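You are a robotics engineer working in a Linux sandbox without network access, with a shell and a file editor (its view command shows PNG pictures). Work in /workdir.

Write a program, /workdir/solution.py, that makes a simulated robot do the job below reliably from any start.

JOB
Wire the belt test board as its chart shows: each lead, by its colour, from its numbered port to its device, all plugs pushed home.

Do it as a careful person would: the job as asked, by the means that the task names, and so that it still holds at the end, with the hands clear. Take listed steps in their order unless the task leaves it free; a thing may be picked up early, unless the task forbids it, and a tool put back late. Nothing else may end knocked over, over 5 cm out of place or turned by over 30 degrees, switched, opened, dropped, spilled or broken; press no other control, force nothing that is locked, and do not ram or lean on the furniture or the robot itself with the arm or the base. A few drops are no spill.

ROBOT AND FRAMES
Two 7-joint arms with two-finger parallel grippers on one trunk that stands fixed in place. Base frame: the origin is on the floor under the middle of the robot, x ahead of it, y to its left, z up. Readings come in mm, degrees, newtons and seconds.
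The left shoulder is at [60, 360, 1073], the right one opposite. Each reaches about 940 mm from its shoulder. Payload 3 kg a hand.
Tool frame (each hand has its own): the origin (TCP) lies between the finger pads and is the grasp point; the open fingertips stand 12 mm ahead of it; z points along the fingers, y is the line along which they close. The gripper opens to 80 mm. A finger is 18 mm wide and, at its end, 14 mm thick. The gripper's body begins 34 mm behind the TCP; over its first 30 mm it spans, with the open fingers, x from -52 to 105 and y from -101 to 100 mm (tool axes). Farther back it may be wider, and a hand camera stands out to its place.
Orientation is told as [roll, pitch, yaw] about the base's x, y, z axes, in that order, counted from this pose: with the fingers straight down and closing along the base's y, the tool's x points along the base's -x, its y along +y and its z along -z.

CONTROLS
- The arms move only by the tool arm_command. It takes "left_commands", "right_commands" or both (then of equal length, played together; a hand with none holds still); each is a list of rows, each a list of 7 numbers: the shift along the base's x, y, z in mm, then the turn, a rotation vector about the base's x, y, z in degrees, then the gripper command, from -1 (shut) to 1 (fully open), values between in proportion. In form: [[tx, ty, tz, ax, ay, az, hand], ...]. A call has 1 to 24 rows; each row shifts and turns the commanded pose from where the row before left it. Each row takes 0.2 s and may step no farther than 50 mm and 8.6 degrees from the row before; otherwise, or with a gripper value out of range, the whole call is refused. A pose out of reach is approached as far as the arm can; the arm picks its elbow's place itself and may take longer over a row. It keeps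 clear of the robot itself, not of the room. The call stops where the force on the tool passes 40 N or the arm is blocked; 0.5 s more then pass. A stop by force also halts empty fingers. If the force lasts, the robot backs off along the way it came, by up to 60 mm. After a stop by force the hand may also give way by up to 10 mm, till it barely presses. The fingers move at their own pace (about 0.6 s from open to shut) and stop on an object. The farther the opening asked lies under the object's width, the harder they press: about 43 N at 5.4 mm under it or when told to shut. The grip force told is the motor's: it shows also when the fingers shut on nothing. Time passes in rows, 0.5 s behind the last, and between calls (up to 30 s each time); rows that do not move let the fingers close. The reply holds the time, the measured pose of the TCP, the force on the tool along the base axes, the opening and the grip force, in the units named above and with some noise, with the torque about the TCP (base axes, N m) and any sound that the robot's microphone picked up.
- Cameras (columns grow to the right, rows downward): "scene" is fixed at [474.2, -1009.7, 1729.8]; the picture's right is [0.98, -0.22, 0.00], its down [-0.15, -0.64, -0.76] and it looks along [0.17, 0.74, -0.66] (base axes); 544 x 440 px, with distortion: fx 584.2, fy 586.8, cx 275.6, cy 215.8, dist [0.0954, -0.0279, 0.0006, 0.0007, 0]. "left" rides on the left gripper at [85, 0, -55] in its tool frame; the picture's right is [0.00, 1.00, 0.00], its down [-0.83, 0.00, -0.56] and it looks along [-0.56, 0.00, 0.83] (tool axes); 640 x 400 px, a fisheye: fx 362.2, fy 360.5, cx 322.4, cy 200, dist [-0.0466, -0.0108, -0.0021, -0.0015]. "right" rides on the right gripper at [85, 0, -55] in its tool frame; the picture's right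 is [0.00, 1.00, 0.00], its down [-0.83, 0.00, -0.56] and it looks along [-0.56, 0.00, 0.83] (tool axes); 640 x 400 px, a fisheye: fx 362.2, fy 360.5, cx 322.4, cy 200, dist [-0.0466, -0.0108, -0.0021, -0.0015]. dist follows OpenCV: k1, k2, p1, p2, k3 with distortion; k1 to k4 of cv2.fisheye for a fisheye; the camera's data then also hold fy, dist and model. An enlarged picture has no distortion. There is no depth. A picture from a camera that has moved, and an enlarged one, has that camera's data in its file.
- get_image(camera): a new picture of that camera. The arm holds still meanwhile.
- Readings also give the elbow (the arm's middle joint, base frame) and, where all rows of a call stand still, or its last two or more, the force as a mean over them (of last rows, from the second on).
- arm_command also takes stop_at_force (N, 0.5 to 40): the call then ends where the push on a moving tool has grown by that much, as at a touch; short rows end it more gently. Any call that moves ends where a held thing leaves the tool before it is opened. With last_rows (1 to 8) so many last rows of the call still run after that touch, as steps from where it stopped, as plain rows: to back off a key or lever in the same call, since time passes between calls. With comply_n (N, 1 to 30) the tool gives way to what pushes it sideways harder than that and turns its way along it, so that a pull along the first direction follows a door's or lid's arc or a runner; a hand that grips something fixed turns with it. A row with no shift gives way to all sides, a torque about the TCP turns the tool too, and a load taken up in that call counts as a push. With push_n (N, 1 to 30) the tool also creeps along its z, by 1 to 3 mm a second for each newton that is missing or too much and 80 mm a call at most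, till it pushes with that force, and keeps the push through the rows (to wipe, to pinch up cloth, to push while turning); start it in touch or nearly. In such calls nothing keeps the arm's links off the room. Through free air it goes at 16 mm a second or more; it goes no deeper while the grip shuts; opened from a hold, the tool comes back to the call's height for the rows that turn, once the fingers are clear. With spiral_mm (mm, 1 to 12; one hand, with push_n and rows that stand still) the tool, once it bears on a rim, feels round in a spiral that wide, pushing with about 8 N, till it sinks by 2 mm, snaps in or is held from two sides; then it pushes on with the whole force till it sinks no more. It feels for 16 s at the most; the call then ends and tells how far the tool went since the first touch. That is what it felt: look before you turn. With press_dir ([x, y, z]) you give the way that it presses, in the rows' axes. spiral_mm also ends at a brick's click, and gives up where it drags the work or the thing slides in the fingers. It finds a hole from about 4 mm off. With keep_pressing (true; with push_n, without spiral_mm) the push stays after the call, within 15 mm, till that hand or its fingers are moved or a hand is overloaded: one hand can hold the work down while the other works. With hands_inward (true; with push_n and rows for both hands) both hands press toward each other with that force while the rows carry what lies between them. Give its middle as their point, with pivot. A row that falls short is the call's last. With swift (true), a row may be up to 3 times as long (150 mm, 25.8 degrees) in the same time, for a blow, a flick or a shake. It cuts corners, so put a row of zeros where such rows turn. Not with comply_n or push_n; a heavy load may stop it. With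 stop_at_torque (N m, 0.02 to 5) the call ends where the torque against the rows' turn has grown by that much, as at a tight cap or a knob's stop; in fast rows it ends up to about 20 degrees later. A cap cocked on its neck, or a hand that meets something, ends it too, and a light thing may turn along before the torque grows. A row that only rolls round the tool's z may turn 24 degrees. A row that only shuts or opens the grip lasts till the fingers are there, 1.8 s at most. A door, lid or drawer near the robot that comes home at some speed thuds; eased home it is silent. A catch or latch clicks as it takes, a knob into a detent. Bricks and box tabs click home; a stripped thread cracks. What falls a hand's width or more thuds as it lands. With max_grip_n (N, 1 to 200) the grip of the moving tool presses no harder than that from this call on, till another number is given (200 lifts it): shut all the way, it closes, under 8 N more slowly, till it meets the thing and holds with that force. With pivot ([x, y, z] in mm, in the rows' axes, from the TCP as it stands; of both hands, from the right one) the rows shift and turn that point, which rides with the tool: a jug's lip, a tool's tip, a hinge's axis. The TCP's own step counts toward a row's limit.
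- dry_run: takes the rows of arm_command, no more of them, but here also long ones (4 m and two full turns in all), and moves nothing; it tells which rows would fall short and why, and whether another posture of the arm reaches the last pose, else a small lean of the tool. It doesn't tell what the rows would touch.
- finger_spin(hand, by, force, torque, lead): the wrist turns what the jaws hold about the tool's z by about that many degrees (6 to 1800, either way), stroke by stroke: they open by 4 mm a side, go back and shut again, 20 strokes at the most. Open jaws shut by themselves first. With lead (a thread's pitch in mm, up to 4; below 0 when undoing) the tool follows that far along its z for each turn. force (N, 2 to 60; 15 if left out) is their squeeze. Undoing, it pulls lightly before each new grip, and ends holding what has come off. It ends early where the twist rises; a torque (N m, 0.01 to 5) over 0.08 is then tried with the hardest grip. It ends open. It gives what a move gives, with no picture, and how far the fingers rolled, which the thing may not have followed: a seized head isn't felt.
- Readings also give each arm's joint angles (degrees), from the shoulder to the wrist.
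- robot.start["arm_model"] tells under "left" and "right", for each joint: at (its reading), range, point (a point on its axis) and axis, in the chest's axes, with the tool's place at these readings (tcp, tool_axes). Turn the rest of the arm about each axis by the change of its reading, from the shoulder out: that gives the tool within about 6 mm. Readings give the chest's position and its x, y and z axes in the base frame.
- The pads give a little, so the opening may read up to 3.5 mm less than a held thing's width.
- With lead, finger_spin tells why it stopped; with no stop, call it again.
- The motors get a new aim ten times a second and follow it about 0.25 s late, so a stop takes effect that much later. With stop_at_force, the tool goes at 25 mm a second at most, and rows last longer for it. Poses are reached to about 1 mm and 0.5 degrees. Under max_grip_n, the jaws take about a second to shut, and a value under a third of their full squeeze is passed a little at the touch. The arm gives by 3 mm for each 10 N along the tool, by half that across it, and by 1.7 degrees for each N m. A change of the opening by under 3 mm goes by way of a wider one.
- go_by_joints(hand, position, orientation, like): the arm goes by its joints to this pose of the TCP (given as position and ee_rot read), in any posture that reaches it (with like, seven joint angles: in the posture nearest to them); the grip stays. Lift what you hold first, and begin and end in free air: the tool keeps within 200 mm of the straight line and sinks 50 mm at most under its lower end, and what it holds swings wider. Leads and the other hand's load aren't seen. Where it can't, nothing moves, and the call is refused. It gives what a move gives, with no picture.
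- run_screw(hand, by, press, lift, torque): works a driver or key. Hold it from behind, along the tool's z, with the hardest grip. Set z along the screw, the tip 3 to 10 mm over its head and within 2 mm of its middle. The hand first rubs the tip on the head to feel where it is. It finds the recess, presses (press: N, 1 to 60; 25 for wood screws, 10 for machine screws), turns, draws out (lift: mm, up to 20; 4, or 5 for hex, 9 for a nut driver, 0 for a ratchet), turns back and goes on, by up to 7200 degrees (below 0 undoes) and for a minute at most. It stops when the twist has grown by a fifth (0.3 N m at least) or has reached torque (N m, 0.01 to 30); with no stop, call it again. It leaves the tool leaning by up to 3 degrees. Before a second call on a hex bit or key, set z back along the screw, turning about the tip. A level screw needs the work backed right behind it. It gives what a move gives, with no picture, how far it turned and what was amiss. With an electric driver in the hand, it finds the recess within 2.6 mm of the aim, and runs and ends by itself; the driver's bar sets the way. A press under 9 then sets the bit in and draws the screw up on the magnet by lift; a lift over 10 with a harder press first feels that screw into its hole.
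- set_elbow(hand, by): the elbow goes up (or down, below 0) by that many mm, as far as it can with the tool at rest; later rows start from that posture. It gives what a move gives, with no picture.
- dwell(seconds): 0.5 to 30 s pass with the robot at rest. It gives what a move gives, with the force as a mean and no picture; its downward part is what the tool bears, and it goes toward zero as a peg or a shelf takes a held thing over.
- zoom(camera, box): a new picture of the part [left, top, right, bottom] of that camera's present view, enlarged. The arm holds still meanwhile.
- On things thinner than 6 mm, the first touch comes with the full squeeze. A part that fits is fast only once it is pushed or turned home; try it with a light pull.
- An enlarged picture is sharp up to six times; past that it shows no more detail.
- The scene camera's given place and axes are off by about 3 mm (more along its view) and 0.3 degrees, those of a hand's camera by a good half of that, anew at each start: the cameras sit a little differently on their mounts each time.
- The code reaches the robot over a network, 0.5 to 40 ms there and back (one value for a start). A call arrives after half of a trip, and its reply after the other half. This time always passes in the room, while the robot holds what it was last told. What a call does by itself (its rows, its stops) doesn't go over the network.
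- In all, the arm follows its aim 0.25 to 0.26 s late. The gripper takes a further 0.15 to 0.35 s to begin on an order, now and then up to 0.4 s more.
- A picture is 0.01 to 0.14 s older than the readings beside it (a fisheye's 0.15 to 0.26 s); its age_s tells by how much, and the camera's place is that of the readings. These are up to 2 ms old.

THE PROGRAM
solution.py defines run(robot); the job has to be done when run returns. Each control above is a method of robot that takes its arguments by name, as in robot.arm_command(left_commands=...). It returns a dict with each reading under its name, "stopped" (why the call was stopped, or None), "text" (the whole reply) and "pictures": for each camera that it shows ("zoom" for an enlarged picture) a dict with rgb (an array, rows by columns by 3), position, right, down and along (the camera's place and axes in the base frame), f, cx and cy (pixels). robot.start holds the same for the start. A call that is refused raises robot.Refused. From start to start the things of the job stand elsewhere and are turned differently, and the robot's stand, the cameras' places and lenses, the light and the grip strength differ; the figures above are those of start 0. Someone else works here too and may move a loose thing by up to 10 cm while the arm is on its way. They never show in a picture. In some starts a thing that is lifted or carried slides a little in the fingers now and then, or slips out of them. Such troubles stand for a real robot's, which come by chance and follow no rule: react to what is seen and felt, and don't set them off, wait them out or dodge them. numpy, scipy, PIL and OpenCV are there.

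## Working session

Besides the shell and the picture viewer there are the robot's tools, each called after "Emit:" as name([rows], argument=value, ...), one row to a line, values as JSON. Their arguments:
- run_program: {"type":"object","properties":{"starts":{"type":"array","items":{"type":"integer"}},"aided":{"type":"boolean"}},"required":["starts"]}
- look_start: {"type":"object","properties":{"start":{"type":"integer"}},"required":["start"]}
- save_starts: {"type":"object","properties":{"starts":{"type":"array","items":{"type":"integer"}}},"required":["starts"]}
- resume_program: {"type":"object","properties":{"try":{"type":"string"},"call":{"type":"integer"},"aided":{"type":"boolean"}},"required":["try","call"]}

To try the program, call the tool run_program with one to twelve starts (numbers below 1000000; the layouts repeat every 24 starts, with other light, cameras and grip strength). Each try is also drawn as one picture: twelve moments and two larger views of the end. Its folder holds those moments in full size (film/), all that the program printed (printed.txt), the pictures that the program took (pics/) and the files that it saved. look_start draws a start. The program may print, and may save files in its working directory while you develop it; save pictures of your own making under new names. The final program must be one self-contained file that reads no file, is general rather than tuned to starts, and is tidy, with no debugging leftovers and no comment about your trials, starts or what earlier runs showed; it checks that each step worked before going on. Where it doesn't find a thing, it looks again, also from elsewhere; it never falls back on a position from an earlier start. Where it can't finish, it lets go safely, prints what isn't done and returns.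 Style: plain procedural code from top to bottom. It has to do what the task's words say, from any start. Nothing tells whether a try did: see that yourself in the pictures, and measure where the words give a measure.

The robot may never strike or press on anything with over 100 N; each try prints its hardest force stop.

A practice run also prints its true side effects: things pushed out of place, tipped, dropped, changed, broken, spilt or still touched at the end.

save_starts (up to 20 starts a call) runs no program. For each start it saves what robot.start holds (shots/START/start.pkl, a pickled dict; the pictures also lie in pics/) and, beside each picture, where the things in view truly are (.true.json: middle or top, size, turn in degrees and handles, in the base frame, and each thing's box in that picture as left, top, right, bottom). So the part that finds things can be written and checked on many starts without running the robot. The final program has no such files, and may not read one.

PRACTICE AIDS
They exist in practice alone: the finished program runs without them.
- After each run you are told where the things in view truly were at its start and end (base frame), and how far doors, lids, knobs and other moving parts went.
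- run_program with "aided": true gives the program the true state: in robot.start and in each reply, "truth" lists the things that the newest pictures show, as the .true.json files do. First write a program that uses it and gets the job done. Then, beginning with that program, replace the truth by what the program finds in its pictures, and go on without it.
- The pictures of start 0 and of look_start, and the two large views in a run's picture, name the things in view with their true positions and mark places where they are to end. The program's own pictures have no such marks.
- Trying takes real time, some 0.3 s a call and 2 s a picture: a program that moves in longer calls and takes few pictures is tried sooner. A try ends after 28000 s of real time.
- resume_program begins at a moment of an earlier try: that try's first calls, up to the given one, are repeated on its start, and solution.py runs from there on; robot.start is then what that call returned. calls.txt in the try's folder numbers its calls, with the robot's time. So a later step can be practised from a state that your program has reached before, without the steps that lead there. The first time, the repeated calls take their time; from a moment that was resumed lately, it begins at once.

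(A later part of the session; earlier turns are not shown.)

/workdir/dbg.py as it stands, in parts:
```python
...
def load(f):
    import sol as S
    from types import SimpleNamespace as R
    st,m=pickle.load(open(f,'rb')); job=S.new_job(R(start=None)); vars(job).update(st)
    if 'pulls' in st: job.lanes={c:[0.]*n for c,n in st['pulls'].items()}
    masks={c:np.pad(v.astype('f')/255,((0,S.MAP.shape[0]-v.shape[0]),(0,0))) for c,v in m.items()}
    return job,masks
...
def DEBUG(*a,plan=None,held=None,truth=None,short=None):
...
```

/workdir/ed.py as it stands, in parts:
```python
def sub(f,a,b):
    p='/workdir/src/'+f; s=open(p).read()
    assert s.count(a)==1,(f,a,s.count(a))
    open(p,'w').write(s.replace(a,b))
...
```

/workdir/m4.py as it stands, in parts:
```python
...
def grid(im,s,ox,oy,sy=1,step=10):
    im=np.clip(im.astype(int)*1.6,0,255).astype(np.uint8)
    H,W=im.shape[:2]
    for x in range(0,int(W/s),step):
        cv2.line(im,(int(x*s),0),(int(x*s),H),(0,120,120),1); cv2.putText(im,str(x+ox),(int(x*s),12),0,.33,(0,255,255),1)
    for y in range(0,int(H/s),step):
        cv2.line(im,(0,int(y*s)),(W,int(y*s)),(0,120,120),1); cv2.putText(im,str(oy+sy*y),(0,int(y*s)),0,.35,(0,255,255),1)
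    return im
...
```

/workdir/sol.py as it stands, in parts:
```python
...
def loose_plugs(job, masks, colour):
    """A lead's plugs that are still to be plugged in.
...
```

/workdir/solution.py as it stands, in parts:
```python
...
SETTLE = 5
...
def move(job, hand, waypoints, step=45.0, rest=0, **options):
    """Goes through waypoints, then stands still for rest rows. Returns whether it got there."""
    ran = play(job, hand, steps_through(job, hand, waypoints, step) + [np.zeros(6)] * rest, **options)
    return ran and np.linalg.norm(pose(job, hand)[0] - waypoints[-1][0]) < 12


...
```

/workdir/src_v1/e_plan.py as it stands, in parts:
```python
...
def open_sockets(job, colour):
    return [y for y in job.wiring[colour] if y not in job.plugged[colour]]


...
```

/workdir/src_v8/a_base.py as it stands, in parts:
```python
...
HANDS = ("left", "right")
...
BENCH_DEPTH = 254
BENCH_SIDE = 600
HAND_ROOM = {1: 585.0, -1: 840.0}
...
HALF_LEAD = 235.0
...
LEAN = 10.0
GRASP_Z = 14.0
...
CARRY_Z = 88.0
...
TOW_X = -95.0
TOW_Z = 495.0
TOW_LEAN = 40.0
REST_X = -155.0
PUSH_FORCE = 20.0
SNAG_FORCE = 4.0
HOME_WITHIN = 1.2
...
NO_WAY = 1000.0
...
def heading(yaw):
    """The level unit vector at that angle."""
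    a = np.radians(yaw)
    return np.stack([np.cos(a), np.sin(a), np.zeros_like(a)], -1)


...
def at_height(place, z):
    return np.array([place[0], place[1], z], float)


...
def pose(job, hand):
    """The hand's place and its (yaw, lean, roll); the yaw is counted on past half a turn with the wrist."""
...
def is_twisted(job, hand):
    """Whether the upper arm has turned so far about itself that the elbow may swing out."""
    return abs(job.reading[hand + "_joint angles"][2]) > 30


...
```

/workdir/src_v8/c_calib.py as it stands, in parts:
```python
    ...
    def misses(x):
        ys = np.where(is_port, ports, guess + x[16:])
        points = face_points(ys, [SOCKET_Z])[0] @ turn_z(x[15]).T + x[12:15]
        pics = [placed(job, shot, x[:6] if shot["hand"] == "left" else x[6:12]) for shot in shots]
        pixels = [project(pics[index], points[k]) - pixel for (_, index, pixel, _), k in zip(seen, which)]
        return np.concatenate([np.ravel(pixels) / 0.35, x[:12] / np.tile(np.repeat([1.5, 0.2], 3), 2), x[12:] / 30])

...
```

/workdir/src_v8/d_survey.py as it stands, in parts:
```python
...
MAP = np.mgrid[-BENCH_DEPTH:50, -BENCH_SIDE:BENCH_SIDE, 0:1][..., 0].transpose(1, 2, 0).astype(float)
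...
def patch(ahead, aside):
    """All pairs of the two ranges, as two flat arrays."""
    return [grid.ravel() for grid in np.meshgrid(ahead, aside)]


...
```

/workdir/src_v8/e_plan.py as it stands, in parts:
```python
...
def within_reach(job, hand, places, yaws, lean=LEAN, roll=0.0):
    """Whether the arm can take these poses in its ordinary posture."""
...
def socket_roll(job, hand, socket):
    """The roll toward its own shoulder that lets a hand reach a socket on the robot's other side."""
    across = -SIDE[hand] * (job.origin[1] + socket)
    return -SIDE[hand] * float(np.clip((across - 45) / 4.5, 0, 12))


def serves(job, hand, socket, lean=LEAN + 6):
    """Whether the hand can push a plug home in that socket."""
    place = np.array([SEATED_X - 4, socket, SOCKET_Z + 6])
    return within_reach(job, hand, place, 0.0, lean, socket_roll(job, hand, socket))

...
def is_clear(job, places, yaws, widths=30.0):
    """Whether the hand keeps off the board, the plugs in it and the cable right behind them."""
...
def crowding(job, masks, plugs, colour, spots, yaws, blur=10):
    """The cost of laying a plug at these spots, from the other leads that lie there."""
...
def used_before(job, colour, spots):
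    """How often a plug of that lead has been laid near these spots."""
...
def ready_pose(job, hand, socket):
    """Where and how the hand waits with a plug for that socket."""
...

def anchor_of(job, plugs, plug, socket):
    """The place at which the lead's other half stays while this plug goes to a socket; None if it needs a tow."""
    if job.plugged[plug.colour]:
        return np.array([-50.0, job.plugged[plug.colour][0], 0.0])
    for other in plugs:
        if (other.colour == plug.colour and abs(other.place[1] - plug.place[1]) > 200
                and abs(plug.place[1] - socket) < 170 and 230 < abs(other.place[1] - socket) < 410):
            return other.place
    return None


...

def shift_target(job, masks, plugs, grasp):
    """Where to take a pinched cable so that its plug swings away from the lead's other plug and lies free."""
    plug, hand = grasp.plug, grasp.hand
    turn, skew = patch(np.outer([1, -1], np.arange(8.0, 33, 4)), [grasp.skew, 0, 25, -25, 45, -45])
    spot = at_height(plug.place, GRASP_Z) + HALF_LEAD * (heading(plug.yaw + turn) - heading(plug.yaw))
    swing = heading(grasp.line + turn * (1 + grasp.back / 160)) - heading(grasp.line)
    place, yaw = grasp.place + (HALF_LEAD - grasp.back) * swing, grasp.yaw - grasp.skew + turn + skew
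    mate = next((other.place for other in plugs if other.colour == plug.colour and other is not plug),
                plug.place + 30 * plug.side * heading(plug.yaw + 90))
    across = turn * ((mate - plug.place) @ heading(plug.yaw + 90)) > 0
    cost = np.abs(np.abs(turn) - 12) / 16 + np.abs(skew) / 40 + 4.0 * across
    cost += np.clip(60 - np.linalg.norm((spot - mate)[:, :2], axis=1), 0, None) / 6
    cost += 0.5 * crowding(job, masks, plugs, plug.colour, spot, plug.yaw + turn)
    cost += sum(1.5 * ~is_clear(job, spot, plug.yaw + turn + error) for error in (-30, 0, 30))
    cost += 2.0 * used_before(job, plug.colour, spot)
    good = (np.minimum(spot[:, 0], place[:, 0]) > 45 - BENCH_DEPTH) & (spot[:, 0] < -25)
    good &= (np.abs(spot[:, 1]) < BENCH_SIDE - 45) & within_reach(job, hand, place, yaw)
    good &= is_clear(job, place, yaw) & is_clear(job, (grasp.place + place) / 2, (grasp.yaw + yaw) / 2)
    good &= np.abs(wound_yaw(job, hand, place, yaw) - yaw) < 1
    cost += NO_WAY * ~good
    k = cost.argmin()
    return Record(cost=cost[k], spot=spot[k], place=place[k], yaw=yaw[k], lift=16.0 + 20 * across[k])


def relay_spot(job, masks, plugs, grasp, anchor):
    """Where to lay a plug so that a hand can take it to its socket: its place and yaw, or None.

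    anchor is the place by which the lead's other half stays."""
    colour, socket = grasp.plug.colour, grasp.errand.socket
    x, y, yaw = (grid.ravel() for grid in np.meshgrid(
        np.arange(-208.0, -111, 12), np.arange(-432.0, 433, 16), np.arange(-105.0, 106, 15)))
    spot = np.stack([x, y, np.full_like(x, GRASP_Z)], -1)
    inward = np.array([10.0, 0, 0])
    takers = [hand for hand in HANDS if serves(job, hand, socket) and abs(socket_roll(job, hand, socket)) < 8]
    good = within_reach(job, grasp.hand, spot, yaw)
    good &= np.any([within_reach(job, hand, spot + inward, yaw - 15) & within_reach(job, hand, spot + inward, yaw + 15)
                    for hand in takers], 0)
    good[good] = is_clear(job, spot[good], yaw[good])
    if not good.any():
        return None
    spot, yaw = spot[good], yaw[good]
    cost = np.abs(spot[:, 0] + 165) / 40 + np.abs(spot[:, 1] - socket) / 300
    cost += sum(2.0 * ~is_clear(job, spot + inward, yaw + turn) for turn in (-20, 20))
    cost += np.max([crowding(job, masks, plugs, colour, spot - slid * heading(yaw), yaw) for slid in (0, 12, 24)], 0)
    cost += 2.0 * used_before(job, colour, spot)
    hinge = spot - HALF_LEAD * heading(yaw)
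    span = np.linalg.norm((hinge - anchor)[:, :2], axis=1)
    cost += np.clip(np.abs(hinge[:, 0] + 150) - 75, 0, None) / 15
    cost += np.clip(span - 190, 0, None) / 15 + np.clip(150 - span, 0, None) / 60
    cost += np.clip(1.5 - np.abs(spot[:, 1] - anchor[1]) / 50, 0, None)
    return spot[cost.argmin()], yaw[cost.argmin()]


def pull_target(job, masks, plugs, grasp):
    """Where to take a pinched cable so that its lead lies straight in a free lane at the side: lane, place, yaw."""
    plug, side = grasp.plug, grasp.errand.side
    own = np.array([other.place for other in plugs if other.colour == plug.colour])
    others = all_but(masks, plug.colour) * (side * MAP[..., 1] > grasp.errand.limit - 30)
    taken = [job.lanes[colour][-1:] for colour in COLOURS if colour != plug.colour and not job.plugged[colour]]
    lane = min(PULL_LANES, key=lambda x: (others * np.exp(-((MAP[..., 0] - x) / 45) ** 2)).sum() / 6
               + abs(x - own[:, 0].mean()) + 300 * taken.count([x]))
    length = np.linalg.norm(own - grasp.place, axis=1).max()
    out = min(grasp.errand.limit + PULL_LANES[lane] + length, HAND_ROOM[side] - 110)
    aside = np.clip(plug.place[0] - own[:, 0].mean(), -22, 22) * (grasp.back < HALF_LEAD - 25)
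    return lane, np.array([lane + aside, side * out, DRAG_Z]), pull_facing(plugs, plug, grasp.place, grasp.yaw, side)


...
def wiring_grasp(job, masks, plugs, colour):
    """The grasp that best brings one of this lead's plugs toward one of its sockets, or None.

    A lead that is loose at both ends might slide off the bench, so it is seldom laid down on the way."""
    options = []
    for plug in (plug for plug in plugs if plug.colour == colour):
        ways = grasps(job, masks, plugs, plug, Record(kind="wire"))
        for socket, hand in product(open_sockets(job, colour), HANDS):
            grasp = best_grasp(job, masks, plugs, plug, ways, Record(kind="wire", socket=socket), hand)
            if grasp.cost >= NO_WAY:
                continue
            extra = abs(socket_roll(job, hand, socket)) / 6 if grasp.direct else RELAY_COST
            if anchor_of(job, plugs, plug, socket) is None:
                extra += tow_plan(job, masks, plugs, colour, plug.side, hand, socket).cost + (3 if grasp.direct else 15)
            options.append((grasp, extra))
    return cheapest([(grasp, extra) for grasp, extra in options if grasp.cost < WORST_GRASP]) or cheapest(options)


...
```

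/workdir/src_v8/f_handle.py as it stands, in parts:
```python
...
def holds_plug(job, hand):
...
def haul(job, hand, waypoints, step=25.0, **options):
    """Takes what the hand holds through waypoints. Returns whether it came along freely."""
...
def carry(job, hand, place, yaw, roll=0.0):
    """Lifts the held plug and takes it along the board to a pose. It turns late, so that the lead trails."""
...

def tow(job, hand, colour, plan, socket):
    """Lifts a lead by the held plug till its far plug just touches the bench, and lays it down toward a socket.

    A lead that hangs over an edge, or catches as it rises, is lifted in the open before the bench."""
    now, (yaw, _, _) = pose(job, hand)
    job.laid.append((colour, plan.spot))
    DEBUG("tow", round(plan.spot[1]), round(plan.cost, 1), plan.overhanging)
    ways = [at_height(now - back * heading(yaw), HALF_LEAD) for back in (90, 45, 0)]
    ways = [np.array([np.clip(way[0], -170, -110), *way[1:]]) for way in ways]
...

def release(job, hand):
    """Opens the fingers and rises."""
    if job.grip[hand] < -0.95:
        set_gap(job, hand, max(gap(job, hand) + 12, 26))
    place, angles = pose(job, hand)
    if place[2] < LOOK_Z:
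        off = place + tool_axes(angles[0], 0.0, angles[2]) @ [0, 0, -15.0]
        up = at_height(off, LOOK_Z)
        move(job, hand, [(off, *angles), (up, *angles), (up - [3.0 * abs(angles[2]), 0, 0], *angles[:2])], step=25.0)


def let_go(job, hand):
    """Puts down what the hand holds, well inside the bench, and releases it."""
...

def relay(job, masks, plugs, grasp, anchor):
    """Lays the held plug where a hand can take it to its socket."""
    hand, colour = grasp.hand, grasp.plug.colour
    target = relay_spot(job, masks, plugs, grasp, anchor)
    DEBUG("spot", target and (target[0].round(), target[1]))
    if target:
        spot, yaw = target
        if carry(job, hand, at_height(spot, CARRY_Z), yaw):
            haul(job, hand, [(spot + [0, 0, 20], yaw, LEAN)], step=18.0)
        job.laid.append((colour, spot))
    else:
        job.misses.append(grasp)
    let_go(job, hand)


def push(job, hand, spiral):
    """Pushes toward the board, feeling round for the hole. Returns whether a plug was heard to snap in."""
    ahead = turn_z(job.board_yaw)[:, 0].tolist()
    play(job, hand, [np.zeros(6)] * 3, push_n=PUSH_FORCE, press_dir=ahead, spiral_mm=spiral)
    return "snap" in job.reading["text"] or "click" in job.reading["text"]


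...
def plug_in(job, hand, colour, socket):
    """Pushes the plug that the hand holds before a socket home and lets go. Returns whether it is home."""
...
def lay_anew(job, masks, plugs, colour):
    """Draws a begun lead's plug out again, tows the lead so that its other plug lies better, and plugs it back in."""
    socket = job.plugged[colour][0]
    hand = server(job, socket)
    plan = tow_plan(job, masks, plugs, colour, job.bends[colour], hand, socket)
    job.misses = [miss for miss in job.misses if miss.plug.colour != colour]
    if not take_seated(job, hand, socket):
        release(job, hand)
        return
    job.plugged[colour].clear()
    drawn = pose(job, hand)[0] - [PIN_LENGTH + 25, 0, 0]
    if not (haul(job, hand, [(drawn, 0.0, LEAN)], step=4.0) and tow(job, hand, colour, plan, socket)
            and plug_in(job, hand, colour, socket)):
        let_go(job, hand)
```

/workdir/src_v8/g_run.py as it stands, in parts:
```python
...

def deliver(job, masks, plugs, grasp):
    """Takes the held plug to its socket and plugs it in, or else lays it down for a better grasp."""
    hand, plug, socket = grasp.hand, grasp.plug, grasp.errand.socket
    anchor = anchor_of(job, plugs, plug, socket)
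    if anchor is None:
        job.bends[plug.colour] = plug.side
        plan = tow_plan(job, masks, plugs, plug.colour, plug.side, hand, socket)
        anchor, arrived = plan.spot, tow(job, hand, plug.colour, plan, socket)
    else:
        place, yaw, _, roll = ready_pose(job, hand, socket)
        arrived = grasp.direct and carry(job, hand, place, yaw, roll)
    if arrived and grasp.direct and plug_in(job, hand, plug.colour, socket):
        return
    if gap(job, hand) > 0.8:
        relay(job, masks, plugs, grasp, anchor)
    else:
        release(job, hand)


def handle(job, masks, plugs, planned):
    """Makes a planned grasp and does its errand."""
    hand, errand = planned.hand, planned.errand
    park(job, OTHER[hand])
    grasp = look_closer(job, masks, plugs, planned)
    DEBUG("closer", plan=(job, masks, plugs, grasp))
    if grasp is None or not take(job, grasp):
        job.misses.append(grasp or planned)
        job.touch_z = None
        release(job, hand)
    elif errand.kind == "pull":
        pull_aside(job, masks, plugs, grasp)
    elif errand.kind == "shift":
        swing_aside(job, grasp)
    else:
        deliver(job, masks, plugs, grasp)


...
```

```bash
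cd /workdir && cat ed.py mk.sh exp.sh fin.sh build.sh; cat > e_v9.py <<'EOF'
from ed import *
P, H, R, A = "src/e_plan.py", "src/f_handle.py", "src/g_run.py", "src/a_base.py"
sub(A, "REST_X = -155.0\n", "REST_X = -155.0\nTAUT_SPAN = 520.0\n")

s = open(P).read()
a, b = s.index("def anchor_of("), s.index("def shift_target(")
s = s[:a] + '''def needs_tow(job, plugs, plug, socket):
    """Whether the lead's other plug has to be laid elsewhere when this one goes to a socket."""
    return not job.plugged[plug.colour] and not any(
        other.colour == plug.colour and abs(other.place[1] - plug.place[1]) > 200
        and abs(plug.place[1] - socket) < 170 and 230 < abs(other.place[1] - socket) < 410 for other in plugs)


def edge_risks(job, masks, plugs, colour, socket):
    """Whether a lead hangs over an edge or may catch on one, and the place before the bench where it comes free."""
    own = np.vstack([MAP[masks[colour] > 0.5], [0.0, socket, 0.0]])
    inside = np.minimum(own[:, 0] + BENCH_DEPTH + 1, own[:, 1] + BENCH_SIDE)
    outside = [-BENCH_DEPTH - 60.0, np.clip(own[inside.argmin(), 1], 15 - BENCH_SIDE, HAND_ROOM[1] - 130), 130.0]
    missing = sum(plug.colour == colour and plug.score > 0.6 for plug in plugs) < len(open_sockets(job, colour))
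    return Record(overhanging=missing and inside.min() < 4, may_snag=own[:, 1].min() < 4 - BENCH_SIDE,
                  outside=np.array(outside))


def can_hoist(job, hand, tops):
    """Whether the hand can hold a lead up at these places."""
    return (within_reach(job, hand, tops, 0.0, TOW_LEAN)
            & (tops[:, 1] < HAND_ROOM[1] - 110) & (tops[:, 1] > 70 - BENCH_SIDE))


def tow_plan(job, masks, plugs, colour, bend, hand, socket):
    """How to tow a lead to a socket so that its other plug comes to lie well: that plug's spot, the hand's top place.

    The lead folds most readily to the side to which it bends of itself."""
    risks = edge_risks(job, masks, plugs, colour, socket)
    span, side = patch(np.arange(220.0, 411, 10), [1, -1])
    spot = np.array([REST_X, socket, GRASP_Z]) + np.outer(side * span, [0, 1, 0])
    top = np.array([TOW_X - 12 * risks.may_snag, socket, TOW_Z]) + np.outer(side * span, [0, 1.17, 0])
    cost = np.clip(330 - span, 0, None) / 25 + np.abs(span - 340) / 80 + 2.0 * (side != bend)
    cost += 0.6 * crowding(job, masks, plugs, colour, spot, 60.0 * side, 22) + 2.0 * used_before(job, colour, spot)
    cost += NO_WAY * ~(can_hoist(job, hand, top) & within_reach(job, hand, *ready_pose(job, hand, socket)))
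    k = cost.argmin()
    return Record(cost=cost[k], spot=spot[k], top=top[k], risks=risks)


def taut_top(spots, yaws):
    """From where a hoisted lead is laid out straight, for its held plug to end at these spots."""
    return np.array([TOW_X, 0, TOW_Z]) + (spots - TAUT_SPAN * heading(yaws)) * [0, 1, 0]


''' + s[b:]
a, b = s.index("def relay_spot("), s.index("def pull_target(")
s = s[:a] + '''def relay_spot(job, masks, plugs, hand, colour, socket):
    """Where the hand can lay a plug so that it can be taken to its socket: its place and yaw, or None.

    A begun lead has to stay slack. One that is loose at both ends has to lie straight along the bench."""
    x, y, yaw = (grid.ravel() for grid in np.meshgrid(
        np.arange(-208.0, -111, 12), np.arange(-432.0, 433, 16), np.arange(-105.0, 106, 15)))
    spot = np.stack([x, y, np.full_like(x, GRASP_Z)], -1)
    inward = np.array([10.0, 0, 0])
    takers = [taker for taker in HANDS if serves(job, taker, socket) and abs(socket_roll(job, taker, socket)) < 8]
    good = within_reach(job, hand, spot, yaw)
    good &= np.any([within_reach(job, taker, spot + inward, yaw - 15)
                    & within_reach(job, taker, spot + inward, yaw + 15) for taker in takers], 0)
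    if not job.plugged[colour]:
        good &= (np.abs(yaw) == 90) & (x > -190) & can_hoist(job, hand, taut_top(spot, yaw))
    good[good] = is_clear(job, spot[good], yaw[good])
    if not good.any():
        return None
    spot, yaw = spot[good], yaw[good]
    cost = np.abs(spot[:, 0] + 165) / 40 + np.abs(spot[:, 1] - socket) / 300
    cost += sum(2.0 * ~is_clear(job, spot + inward, yaw + turn) for turn in (-20, 20))
    cost += np.max([crowding(job, masks, plugs, colour, spot - slid * heading(yaw), yaw) for slid in (0, 12, 24)], 0)
    cost += 2.0 * used_before(job, colour, spot)
    hinge = spot - HALF_LEAD * heading(yaw)
    for seat in job.plugged[colour]:
        span = np.hypot(hinge[:, 0] + 50, hinge[:, 1] - seat)
        cost += np.clip(np.abs(hinge[:, 0] + 150) - 75, 0, None) / 15
        cost += np.clip(span - 190, 0, None) / 15 + np.clip(150 - span, 0, None) / 60
        cost += np.clip(1.5 - np.abs(spot[:, 1] - seat) / 50, 0, None)
    return spot[cost.argmin()], yaw[cost.argmin()]


''' + s[b:]
open(P, "w").write(s)
sub(P, '''            if anchor_of(job, plugs, plug, socket) is None:
                extra += tow_plan(job, masks, plugs, colour, plug.side, hand, socket).cost + (3 if grasp.direct else 15)
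''', '''            if not (grasp.direct or job.plugged[colour]):
                extra += 15 if relay_spot(job, masks, plugs, hand, colour, socket) else NO_WAY
            elif needs_tow(job, plugs, plug, socket):
                extra += 3 + tow_plan(job, masks, plugs, colour, plug.side, hand, socket).cost
''')

s = open(H).read()
a, b = s.index("def tow("), s.index("def release(")
s = s[:a] + '''def hoist(job, hand, top, risks):
    """Lifts a lead by the held plug to a top place, where its far plug just touches the bench.

    A lead that hangs over an edge, or catches as it rises, is lifted in the open before the bench."""
    now, (yaw, _, _) = pose(job, hand)
    ways = [at_height(now - back * heading(yaw), HALF_LEAD) for back in (90, 45, 0)]
    ways = [np.array([np.clip(way[0], -170, -110), *way[1:]]) for way in ways]
    way = next((way for way in ways if within_reach(job, hand, way, 0.6 * yaw, 2 * LEAN)), ways[-1])
    rise = [(at_height(now, max(now[2], 60)), yaw, LEAN)] + [(way, 0.6 * yaw, 2 * LEAN)] * (not risks.overhanging)
    guard = {"stop_at_force": SNAG_FORCE} if risks.may_snag else {}
    lifted = (haul(job, hand, rise, step=20.0) and not risks.overhanging
              and haul(job, hand, [(top, 0.0, TOW_LEAN)], step=16.0, rest=4, **guard))
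    if not lifted and holds_plug(job, hand):
        DEBUG("outside", risks.outside.round(), pose(job, hand)[0].round())
        around = [(risks.outside, 0.0, LEAN), (at_height(risks.outside, TOW_Z + 45), 0.0, TOW_LEAN)]
        lifted = (haul(job, hand, around, step=16.0, stop_at_force=SNAG_FORCE)
                  and haul(job, hand, [(top, 0.0, TOW_LEAN)], step=12.0, rest=6))
    if lifted and is_twisted(job, hand):
        job.reading = job.robot.set_elbow(hand=hand, by=200)
    return lifted


def tow(job, hand, colour, plan, socket):
    """Hoists a lead and lays it down so that the held plug ends before a socket."""
    job.laid.append((colour, plan.spot))
    DEBUG("tow", round(plan.spot[1]), round(plan.cost, 1), plan.risks.overhanging)
    x, span = plan.top[0] + 15, plan.top[1] - socket
    fall = [(np.array([x, socket + 0.89 * span, TOW_Z - 40]), 0.0, TOW_LEAN),
            (np.array([x, socket + 0.23 * span, TOW_Z - 12 - 0.6 * abs(span)]), 0.0, (TOW_LEAN + LEAN) / 2),
            ready_pose(job, hand, socket)]
    return hoist(job, hand, plan.top, plan.risks) and haul(job, hand, fall, step=20.0)


def lay_straight(job, hand, risks, spot, yaw):
    """Hoists a lead and lays it down taut along the bench, till the held plug is over a spot."""
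    top = taut_top(spot, yaw)
    fall = [(at_height(top + share * (spot - top), z), turned * yaw, TOW_LEAN + turned * (LEAN - TOW_LEAN))
            for share, z, turned in ((0.42, 0.91 * TOW_Z, 0.45), (0.77, 0.64 * TOW_Z, 0.85), (1.0, CARRY_Z, 1.0))]
    return hoist(job, hand, top, risks) and haul(job, hand, fall, step=16.0)


''' + s[b:]
a, b = s.index("def relay("), s.index("def push(")
s = s[:a] + '''def relay(job, masks, plugs, hand, colour, socket):
    """Lays the held plug where it can be taken to its socket. Returns whether there was such a place."""
    target = holds_plug(job, hand) and relay_spot(job, masks, plugs, hand, colour, socket)
    DEBUG("spot", target and (target[0].round(), target[1]))
    if target:
        spot, yaw = target
        job.laid.append((colour, spot))
        if (carry(job, hand, at_height(spot, CARRY_Z), yaw) if job.plugged[colour]
                else lay_straight(job, hand, edge_risks(job, masks, plugs, colour, socket), spot, yaw)):
            haul(job, hand, [(spot + [0, 0, 20], yaw, LEAN)], step=18.0)
    let_go(job, hand)
    return bool(target)


''' + s[b:]
open(H, "w").write(s)
sub(H, '''            and plug_in(job, hand, colour, socket)):
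        let_go(job, hand)
''', '''            and plug_in(job, hand, colour, socket)):
        relay(job, masks, plugs, hand, colour, socket)
''')
s = open(R).read()
a, b = s.index("def deliver("), s.index("def handle(")
s = s[:a] + '''def deliver(job, masks, plugs, grasp):
    """Takes the held plug to its socket and plugs it in, or else lays it down for a better grasp."""
    hand, plug, socket = grasp.hand, grasp.plug, grasp.errand.socket
    if grasp.direct and needs_tow(job, plugs, plug, socket):
        job.bends[plug.colour] = plug.side
        arrived = tow(job, hand, plug.colour, tow_plan(job, masks, plugs, plug.colour, plug.side, hand, socket), socket)
    else:
        place, yaw, _, roll = ready_pose(job, hand, socket)
        arrived = grasp.direct and carry(job, hand, place, yaw, roll)
    if arrived and plug_in(job, hand, plug.colour, socket):
        return
    if not relay(job, masks, plugs, hand, plug.colour, socket):
        job.misses.append(grasp)


''' + s[b:]
open(R, "w").write(s)
EOF
PYTHONPATH=. python3 e_v9.py && ./build.sh && grep -n "anchor_of\|plan\.overhanging\|plan\.may_snag\|relay_spot" *.py | grep -v "^e_\|^final\|^solution" | head -20; cat dbg.py | head -150
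```

```text
def sub(f,a,b):
    p='/workdir/src/'+f; s=open(p).read()
    assert s.count(a)==1,(f,a,s.count(a))
    open(p,'w').write(s.replace(a,b))
def between(f,a,b,new):
    p='/workdir/src/'+f; s=open(p).read()
    i=s.index(a); j=s.index(b,i+1)
    open(p,'w').write(s[:i]+new+s[j:])
#!/bin/bash
# mk.sh [resume.pkl [step]]
cd /workdir; ./build.sh; (echo "import sys; sys.path.insert(0,'/workdir')"; cat sol.py; cat <<EOF


import dbg, pickle, traceback
_run = run
RESUME = "$1"
MOST_TURNS = ${TURNS:-28}
def run(robot):
    try:
        return run2(robot)
    except Exception as e:
        DEBUG("CRASH", traceback.format_exc())
        print("CRASH", repr(e)[:100])
def run2(robot):
    robot = dbg.Spy(robot)
    if not RESUME:
        return _run(robot)
    job = new_job(robot)
    state = pickle.load(open('/workdir/' + RESUME, 'rb'))[0]
    state.pop('reading', None)
    vars(job).update(state)
    ${2:-pass}
    try:
        wire(job)
    except GiveUp as e:
        print(e)
    for hand in HANDS:
        let_go(job, hand); park(job, hand)
    DEBUG("end", job.reading["t"])
EOF
) > solution.py
#!/bin/bash
# exp.sh file.py : solution.py = sol.py + experiment
cd /workdir; ./build.sh; (echo "import sys; sys.path.insert(0,'/workdir')"; cat sol.py; echo; cat $1; cat <<EOF

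import dbg
_run0 = run
def run(robot): return _run0(dbg.Spy(robot))
EOF
) > solution.py
#!/bin/bash
# builds the final solution.py, without the development lines
cd /workdir; ./build.sh; python3 - <<'PY'
import re
s=open('sol.py').read()
s=s.replace('from dbg import DEBUG\n\n\n','')
s=''.join(l for l in s.splitlines(True) if not l.lstrip().startswith('DEBUG('))
s=s.rstrip()+'\n'
assert 'DEBUG' not in s and 'dbg' not in s
compile(s,'solution.py','exec')
open('solution.py','w').write(s)
PY
#!/bin/bash
cd /workdir; cat src/*.py > sol.py
"""Development only: logging and plan pictures."""
import numpy as np, cv2, pickle, time, sys
N=[0]; T0=time.time(); TRUTH={}; K=[0]; SEAT=[]
COL={'orange':(0,120,255),'yellow':(0,255,255),'green':(0,220,0),'blue':(255,110,0),'purple':(255,0,190)}
class Spy:
    def __init__(s,r): s._r=r; s.start=r.start; s.Refused=r.Refused; s.n=0
    def __getattr__(s,name):
        f=getattr(s._r,name)
        def g(**kw):
            out=f(**kw); s.n+=1
            if out.get('stopped') and 'stop_at_force' not in kw and 'push_n' not in kw:
                h='left' if 'left_commands' in kw else 'right'
                DEBUG('STOP n%d'%s.n,out['stopped'][8:80],out[h+'_position'],out[h+'_ee_rot'])
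            elif out.get('stopped') and ('push_n' not in kw and 'as was asked' not in out['stopped'] or '40 N' in out['stopped']):
                DEBUG('HARD n%d'%s.n,out['stopped'][8:80])
            if 'left_elbow' in out and 'right_elbow' in out and (out['left_elbow'][1]>425 or out['right_elbow'][1]<-500):
                DEBUG('ELBOW n%d'%s.n,name,out['left_elbow'],out['right_elbow'],out['left_position'],out['left_ee_rot'])
            if name in('get_image','zoom') and out.get('truth'):
                t=out['truth']; t=t.get('things',t) if isinstance(t,dict) else t
                if isinstance(t,dict): t=[x for v in t.values() for x in (v.get('things',[]) if isinstance(v,dict) else v)]
                for x in t:
                    if 'plug' in x['name'] and x['centre'][2]>780 and x['centre'][0]>755: TRUTH[(x['name'].split()[0],round(x['centre'][1]/20))]=(N[0],x['centre'],x['tilt'])
            return out
        return g
def load(f):
    import sol as S
    from types import SimpleNamespace as R
    st,m=pickle.load(open(f,'rb')); job=S.new_job(R(start=None)); vars(job).update(st)
    if 'pulls' in st: job.lanes={c:[0.]*n for c,n in st['pulls'].items()}
    masks={c:np.pad(v.astype('f')/255,((0,S.MAP.shape[0]-v.shape[0]),(0,0))) for c,v in m.items()}
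    return job,masks
def px(p): return (int(round((600-p[1]))),int(round((50-p[0]))))
def draw(job,masks,plugs,g,spot=None):
    import sol as S
    im=np.zeros((320,1200,3),np.float32)
    for c,m in masks.items(): im[305-m.shape[0]:305]+=m[::-1,::-1,None]*np.array(COL[c])*(.8 if len(job.plugged[c])<2 else .45)
    im=im.clip(0,255).astype(np.uint8)
    cv2.line(im,(0,50),(1200,50),(90,90,90)); cv2.line(im,(0,307),(1200,307),(60,60,60))
    for s in job.sockets: cv2.circle(im,px((0,s.y)),4,(150,150,150))
    for c,ys in job.plugged.items():
        for y in ys: cv2.rectangle(im,px((0,y+7)),px((-36,y-7)),COL[c],2)
    for p in plugs:
        cv2.line(im,px(p.place),px(p.place+25*S.heading(p.yaw)),(255,255,255),2)
        cv2.putText(im,'%d%s'%(p.score*100,'L' if p.side>0 else 'R'),px(p.place+[8,-8,0]),0,.33,(200,200,200))
    t='none'
    if g is not None:
        for sd in (1,-1):
            q=S.spread(g.place,g.yaw,np.array([-9,9,9,-9.]),sd*(g.width/2+np.array([0,0,15.5,15.5])))
            cv2.polylines(im,[np.array([px(a) for a in q])],True,(0,0,255),1)
        q=S.spread(g.place,g.yaw,np.array([-13,13,13,-13.]),np.array([-105,-105,105,105.]))
        cv2.polylines(im,[np.array([px(a) for a in q])],True,(0,0,130),1)
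        e=g.errand
        t='%s %s>%s %s c%.1f yaw %d s%d w%d b%d at %d,%d'%(g.hand[0].upper(),g.plug.colour,e.kind if e.kind!='wire' else round(e.socket),'direct' if g.direct else 'relay' if e.kind=='wire' else '-',g.cost,g.yaw,g.plug.side,g.width,g.back,g.place[0],g.place[1])
    if spot:
        cv2.arrowedLine(im,px(spot[0]-30*S.heading(spot[1])),px(spot[0]+25*S.heading(spot[1])),(255,255,0),1); t+=' spot %d,%d,%d'%(spot[0][0],spot[0][1],spot[1])
    cv2.putText(im,'%d %s'%(N[0],t),(85,16),0,.6,(255,255,255))
    return im,t
def DEBUG(*a,plan=None,held=None,truth=None,short=None):
    a=list(a)
    if short:
        if short['stopped']: return
        a+=[short['t'],short['left_position'],short['right_position']]+[l for l in short['text'].split('\n') if not l.startswith(('left_','right_','chest','right joints','left joints','t:'))]
    if truth:
        job,c,y=truth; yy=job.origin[1]+y
        hit=[v for (cc,_),v in TRUTH.items() if cc==c and abs(v[1][1]-yy)<12]
        hit=max(hit,key=lambda v:v[0]) if hit else None
        if a[0]=='seated':
            if a[3]>.8 and (not hit or hit[1][0]==770 and hit[0]==N[0]): return
        a+=['true',hit]
    if plan:
        job,masks,plugs,g=plan
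        if a[0]=='plan': N[0]+=1
        im,t=draw(job,masks,plugs,g); cv2.imwrite('%s%02d.png'%(a[0],N[0]),im)
        pickle.dump(({k:v for k,v in vars(job).items() if k not in('robot',)}|{'reading':{k:v for k,v in job.reading.items() if k!='pictures'}},{c:(m*255).astype(np.uint8) for c,m in masks.items()}),open('%s%02d.pkl'%(a[0],N[0]),'wb'))
        a+=[N[0],'t=%.0f'%job.reading['t'],'real %.0f'%(time.time()-T0),'n%d'%getattr(job.robot,'n',0),t]
    if held:
        pic,pixels,depth=held; im=pic.rgb[...,::-1].copy(); K[0]+=1
        for p in pixels[np.abs(depth)<.25]: cv2.circle(im,(int(p[0]),int(p[1])),1,(255,255,255),-1)
        cv2.imwrite('fit%02d_%02d.png'%(N[0],K[0]),im[::-1,::-1][:,100:540])
    with open('log.txt','a') as f: print(*a,file=f)
    if a[0]=='end': print(*a,'turns',N[0])Traceback (most recent call last):
  File "/workdir/e_v9.py", line 3, in <module>
    sub(A, "REST_X = -155.0\n", "REST_X = -155.0\nTAUT_SPAN = 520.0\n")
    ~~~^^^^^^^^^^^^^^^^^^^^^^^^^^^^^^^^^^^^^^^^^^^^^^^^^^^^^^^^^^^^^^^^
  File "/workdir/ed.py", line 2, in sub
    p='/workdir/src/'+f; s=open(p).read()
                           ~~~~^^^
FileNotFoundError: [Errno 2] No such file or directory: '/workdir/src/src/a_base.py'
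```

```bash
cd /workdir && sed -i 's/^from ed import \*/import ed\ndef sub(f, a, b): ed.sub(f[4:], a, b)/; s/target = holds_plug(job, hand) and relay_spot/target = gap(job, hand) > 0.8 and relay_spot/' e_v9.py && PYTHONPATH=. python3 e_v9.py && ./build.sh && awk 'length>120' sol.py; cat > t_relay.py <<'EOF'
import sol as S, dbg, numpy as np, glob
for f in ["runs/034_start114/plan15.pkl","runs/034_start102/plan01.pkl","runs/034_start100/plan01.pkl","runs/034_start107/plan01.pkl","runs/031_start77/plan01.pkl"]:
    try: job,masks=dbg.load(f)
    except Exception as e: print(f,e); continue
    plugs=[p for c in S.COLOURS for p in S.loose_plugs(job,masks,c)]
    print(f, job.origin.round())
    for c in S.COLOURS:
        if job.plugged[c]: continue
        for s in job.wiring[c]:
            out=[]
            for h in S.HANDS:
                t=S.relay_spot(job,masks,plugs,h,c,s)
                out.append((h[0], 'S' if S.serves(job,h,s) else '-', t and (t[0][:2].round().tolist(),float(t[1]))))
            print('  ',c,round(s),out)
EOF
python3 t_relay.py; NOMISS=1 python3 t9.py 034_start114/plan15 034_start114/plan01
```

```text
runs/034_start114/plan15.pkl [785.  99. 740.]
   green 42 [('l', 'S', ([-172.0, 256.0], 90.0)), ('r', '-', None)]
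   green 335 [('l', 'S', ([-160.0, 336.0], 90.0)), ('r', '-', None)]
runs/034_start102/plan01.pkl [784. -50. 740.]
   orange 0 [('l', 'S', ([-172.0, -48.0], -90.0)), ('r', 'S', ([-172.0, 0.0], 90.0))]
   orange -345 [('l', '-', None), ('r', 'S', ([-172.0, 0.0], 90.0))]
   yellow 84 [('l', 'S', ([-172.0, -48.0], -90.0)), ('r', 'S', ([-172.0, 16.0], 90.0))]
   yellow -175 [('l', '-', None), ('r', 'S', ([-172.0, 0.0], 90.0))]
   green 42 [('l', 'S', ([-172.0, -48.0], -90.0)), ('r', 'S', ([-172.0, 16.0], 90.0))]
   green 335 [('l', 'S', ([-172.0, -48.0], -90.0)), ('r', '-', None)]
   blue -42 [('l', 'S', None), ('r', 'S', ([-172.0, 0.0], 90.0))]
   blue 210 [('l', 'S', ([-172.0, -48.0], -90.0)), ('r', '-', None)]
   purple -84 [('l', '-', None), ('r', 'S', ([-160.0, 0.0], 90.0))]
   purple -255 [('l', '-', None), ('r', 'S', ([-160.0, 0.0], 90.0))]
runs/034_start100/plan01.pkl [784.   1. 740.]
   orange 0 [('l', 'S', ([-160.0, -144.0], -90.0)), ('r', 'S', ([-148.0, 96.0], 90.0))]
   orange -345 [('l', '-', None), ('r', 'S', ([-148.0, 96.0], 90.0))]
   yellow 84 [('l', 'S', ([-160.0, -144.0], -90.0)), ('r', 'S', None)]
   yellow -175 [('l', '-', None), ('r', 'S', ([-148.0, 96.0], 90.0))]
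   green 42 [('l', 'S', ([-160.0, -144.0], -90.0)), ('r', 'S', ([-148.0, 96.0], 90.0))]
   green 335 [('l', 'S', ([-160.0, -144.0], -90.0)), ('r', '-', None)]
   blue -42 [('l', 'S', ([-160.0, -144.0], -90.0)), ('r', 'S', ([-148.0, 96.0], 90.0))]
   blue 210 [('l', 'S', ([-160.0, -144.0], -90.0)), ('r', '-', None)]
   purple -84 [('l', 'S', None), ('r', 'S', ([-160.0, 0.0], 90.0))]
   purple -255 [('l', '-', None), ('r', 'S', ([-160.0, 0.0], 90.0))]
runs/034_start107/plan01.pkl [784. -49. 739.]
   orange 0 [('l', 'S', ([-160.0, -112.0], -90.0)), ('r', 'S', ([-172.0, 96.0], 90.0))]
   orange -345 [('l', '-', None), ('r', 'S', ([-172.0, 96.0], 90.0))]
   yellow 84 [('l', 'S', ([-160.0, -112.0], -90.0)), ('r', 'S', ([-172.0, 96.0], 90.0))]
   yellow -175 [('l', '-', None), ('r', 'S', ([-172.0, 96.0], 90.0))]
   green 42 [('l', 'S', ([-160.0, -112.0], -90.0)), ('r', 'S', ([-172.0, 96.0], 90.0))]
   green 335 [('l', 'S', ([-160.0, -112.0], -90.0)), ('r', '-', None)]
   blue -42 [('l', 'S', None), ('r', 'S', ([-172.0, 96.0], 90.0))]
   blue 210 [('l', 'S', ([-160.0, -112.0], -90.0)), ('r', '-', None)]
   purple -84 [('l', '-', None), ('r', 'S', ([-160.0, 0.0], 90.0))]
   purple -255 [('l', '-', None), ('r', 'S', ([-160.0, 0.0], 90.0))]
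runs/031_start77/plan01.pkl [Errno 2] No such file or directory: 'runs/031_start77/plan01.pkl'
start114/plan15 99 g R green>shift - c4.6 yaw 101 s1 w14 b38 at -23,-549 spot -78,-526,113 [ -72. -567.   14.] 114 4.0 36.0 1.2s
start114/plan01 99 g R green>pull - c0.6 yaw 8 s1 w14 b235 at -105,-521 pull [ -55. -730.   32.] 19 5.2s
```

```bash
cd /workdir && cat > e_v9b.py <<'EOF'
from ed import *
sub("e_plan.py", '''    good = within_reach(job, hand, spot, yaw)
    good &= np.any([within_reach(job, taker, spot + inward, yaw - 15)
                    & within_reach(job, taker, spot + inward, yaw + 15) for taker in takers], 0)
''', '''    stray = 15.0 if job.plugged[colour] else 0.0
    good = within_reach(job, hand, spot, yaw)
    good &= np.any([within_reach(job, taker, spot + inward, yaw - stray)
                    & within_reach(job, taker, spot + inward, yaw + stray) for taker in takers], 0)
''')
EOF
PYTHONPATH=. python3 e_v9b.py && ./build.sh && python3 t_relay.py | grep -v "^  .*Errno"; NOMISS=1 python3 t9.py 034_start114/plan15
```

```text
runs/034_start114/plan15.pkl [785.  99. 740.]
   green 42 [('l', 'S', ([-172.0, 256.0], 90.0)), ('r', '-', ([-184.0, 48.0], 90.0))]
   green 335 [('l', 'S', ([-160.0, 336.0], 90.0)), ('r', '-', ([-184.0, 48.0], 90.0))]
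runs/034_start102/plan01.pkl [784. -50. 740.]
   orange 0 [('l', 'S', ([-172.0, -48.0], -90.0)), ('r', 'S', ([-172.0, 0.0], 90.0))]
   orange -345 [('l', '-', ([-160.0, -160.0], -90.0)), ('r', 'S', ([-172.0, 0.0], 90.0))]
   yellow 84 [('l', 'S', ([-172.0, -48.0], -90.0)), ('r', 'S', ([-172.0, 16.0], 90.0))]
   yellow -175 [('l', '-', ([-160.0, -160.0], -90.0)), ('r', 'S', ([-172.0, 0.0], 90.0))]
   green 42 [('l', 'S', ([-172.0, -48.0], -90.0)), ('r', 'S', ([-172.0, 16.0], 90.0))]
   green 335 [('l', 'S', ([-172.0, -48.0], -90.0)), ('r', '-', ([-124.0, 176.0], 90.0))]
   blue -42 [('l', 'S', ([-172.0, -96.0], -90.0)), ('r', 'S', ([-172.0, 0.0], 90.0))]
   blue 210 [('l', 'S', ([-172.0, -48.0], -90.0)), ('r', '-', ([-124.0, 176.0], 90.0))]
   purple -84 [('l', '-', ([-160.0, -80.0], -90.0)), ('r', 'S', ([-160.0, 0.0], 90.0))]
   purple -255 [('l', '-', ([-160.0, -160.0], -90.0)), ('r', 'S', ([-160.0, 0.0], 90.0))]
runs/034_start100/plan01.pkl [784.   1. 740.]
   orange 0 [('l', 'S', ([-160.0, -144.0], -90.0)), ('r', 'S', ([-148.0, 96.0], 90.0))]
   orange -345 [('l', '-', ([-160.0, -192.0], -90.0)), ('r', 'S', ([-148.0, 96.0], 90.0))]
   yellow 84 [('l', 'S', ([-160.0, -144.0], -90.0)), ('r', 'S', ([-136.0, 128.0], 90.0))]
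   yellow -175 [('l', '-', ([-160.0, -176.0], -90.0)), ('r', 'S', ([-148.0, 96.0], 90.0))]
   green 42 [('l', 'S', ([-160.0, -144.0], -90.0)), ('r', 'S', ([-148.0, 96.0], 90.0))]
   green 335 [('l', 'S', ([-160.0, -144.0], -90.0)), ('r', '-', ([-136.0, 128.0], 90.0))]
   blue -42 [('l', 'S', ([-160.0, -144.0], -90.0)), ('r', 'S', ([-148.0, 96.0], 90.0))]
   blue 210 [('l', 'S', ([-160.0, -144.0], -90.0)), ('r', '-', ([-136.0, 128.0], 90.0))]
   purple -84 [('l', 'S', ([-160.0, -128.0], -90.0)), ('r', 'S', ([-160.0, 0.0], 90.0))]
   purple -255 [('l', '-', ([-160.0, -192.0], -90.0)), ('r', 'S', ([-160.0, 0.0], 90.0))]
runs/034_start107/plan01.pkl [784. -49. 739.]
   orange 0 [('l', 'S', ([-160.0, -112.0], -90.0)), ('r', 'S', ([-172.0, 96.0], 90.0))]
   orange -345 [('l', '-', ([-172.0, -176.0], -90.0)), ('r', 'S', ([-172.0, 96.0], 90.0))]
   yellow 84 [('l', 'S', ([-160.0, -112.0], -90.0)), ('r', 'S', ([-172.0, 96.0], 90.0))]
   yellow -175 [('l', '-', ([-160.0, -160.0], -90.0)), ('r', 'S', ([-172.0, 96.0], 90.0))]
   green 42 [('l', 'S', ([-160.0, -112.0], -90.0)), ('r', 'S', ([-172.0, 96.0], 90.0))]
   green 335 [('l', 'S', ([-160.0, -112.0], -90.0)), ('r', '-', ([-184.0, 288.0], 90.0))]
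   blue -42 [('l', 'S', ([-160.0, -112.0], -90.0)), ('r', 'S', ([-172.0, 96.0], 90.0))]
   blue 210 [('l', 'S', ([-160.0, -112.0], -90.0)), ('r', '-', ([-184.0, 288.0], 90.0))]
   purple -84 [('l', '-', ([-160.0, -80.0], -90.0)), ('r', 'S', ([-160.0, 0.0], 90.0))]
   purple -255 [('l', '-', ([-172.0, -176.0], -90.0)), ('r', 'S', ([-160.0, 0.0], 90.0))]
runs/031_start77/plan01.pkl [Errno 2] No such file or directory: 'runs/031_start77/plan01.pkl'Traceback (most recent call last):
  File "/workdir/t9.py", line 14, in <module>
    elif not job.plugged[c]: tp=S.tow_plan(job,masks,plugs,c,g.plug.side,g.hand,g.errand.socket); spot=(tp.spot,60*np.sign(tp.spot[1]-g.errand.socket)); x=('tow',round(tp.cost,1),tp.overhanging)
                                                                                                                                                                                   ^^^^^^^^^^^^^^
AttributeError: 'types.SimpleNamespace' object has no attribute 'overhanging'
```

```bash
cd /workdir && sed -i 's/tp.overhanging/tp.risks.overhanging/; s/S.relay_spot(job,masks,plugs,g,[^)]*)/S.relay_spot(job,masks,plugs,g.hand,c,g.errand.socket)/' t9.py && grep -n relay_spot t9.py; NOMISS=1 python3 t9.py 034_start114/plan15; cat > ex/straight.py <<'EOF'
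# every lead is laid down once while loose at both ends: straight away, or after a tow as if plugging had failed
TESTED = set()
_deliver = deliver
def deliver(job, masks, plugs, grasp):
    hand, plug, socket = grasp.hand, grasp.plug, grasp.errand.socket
    if job.plugged[plug.colour] or plug.colour in TESTED or not grasp.direct:
        if not grasp.direct and not job.plugged[plug.colour]:
            DEBUG("TEST natural", plug.colour)
        TESTED.add(plug.colour)
        return _deliver(job, masks, plugs, grasp)
    TESTED.add(plug.colour)
    after = len(TESTED) % 2
    DEBUG("TEST after tow" if after else "TEST at once", plug.colour)
    if after:
        tow(job, hand, plug.colour, tow_plan(job, masks, plugs, plug.colour, plug.side, hand, socket), socket)
        move(job, hand, [ready_pose(job, hand, socket)], rest=SETTLE)
    relay(job, masks, plugs, hand, plug.colour, socket)
EOF
./exp.sh ex/straight.py; python3 -c "compile(open('solution.py').read(),'s','exec')"
```

```text
15:        elif not g.direct: spot=S.relay_spot(job,masks,plugs,g.hand,c,g.errand.socket))
  File "/workdir/t9.py", line 15
    elif not g.direct: spot=S.relay_spot(job,masks,plugs,g.hand,c,g.errand.socket))
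                                                                                  ^
SyntaxError: unmatched ')'
```

```bash
cd /workdir && sed -i 's/g.errand.socket))$/g.errand.socket)/' t9.py && cat > e_v9c.py <<'EOF'
from ed import *
sub("f_handle.py", '''    """Hoists a lead and lays it down taut along the bench, till the held plug is over a spot."""
    top = taut_top(spot, yaw)
''', '''    """Hoists a lead, feeling for snags, and lays it down taut along the bench till the held plug is over a spot."""
    top, risks.may_snag = taut_top(spot, yaw), True
''')
EOF
PYTHONPATH=. python3 e_v9c.py; ./exp.sh ex/straight.py; NOMISS=1 python3 t9.py 034_start114/plan15; python3 -c "compile(open('solution.py').read(),'s','exec')"
```

```text
start114/plan15 99 g R green>42 relay c0.0 yaw 101 s1 w23 b8 at -29,-519 spot -155,-318,-60 tow 2.5 False 1.3s
```

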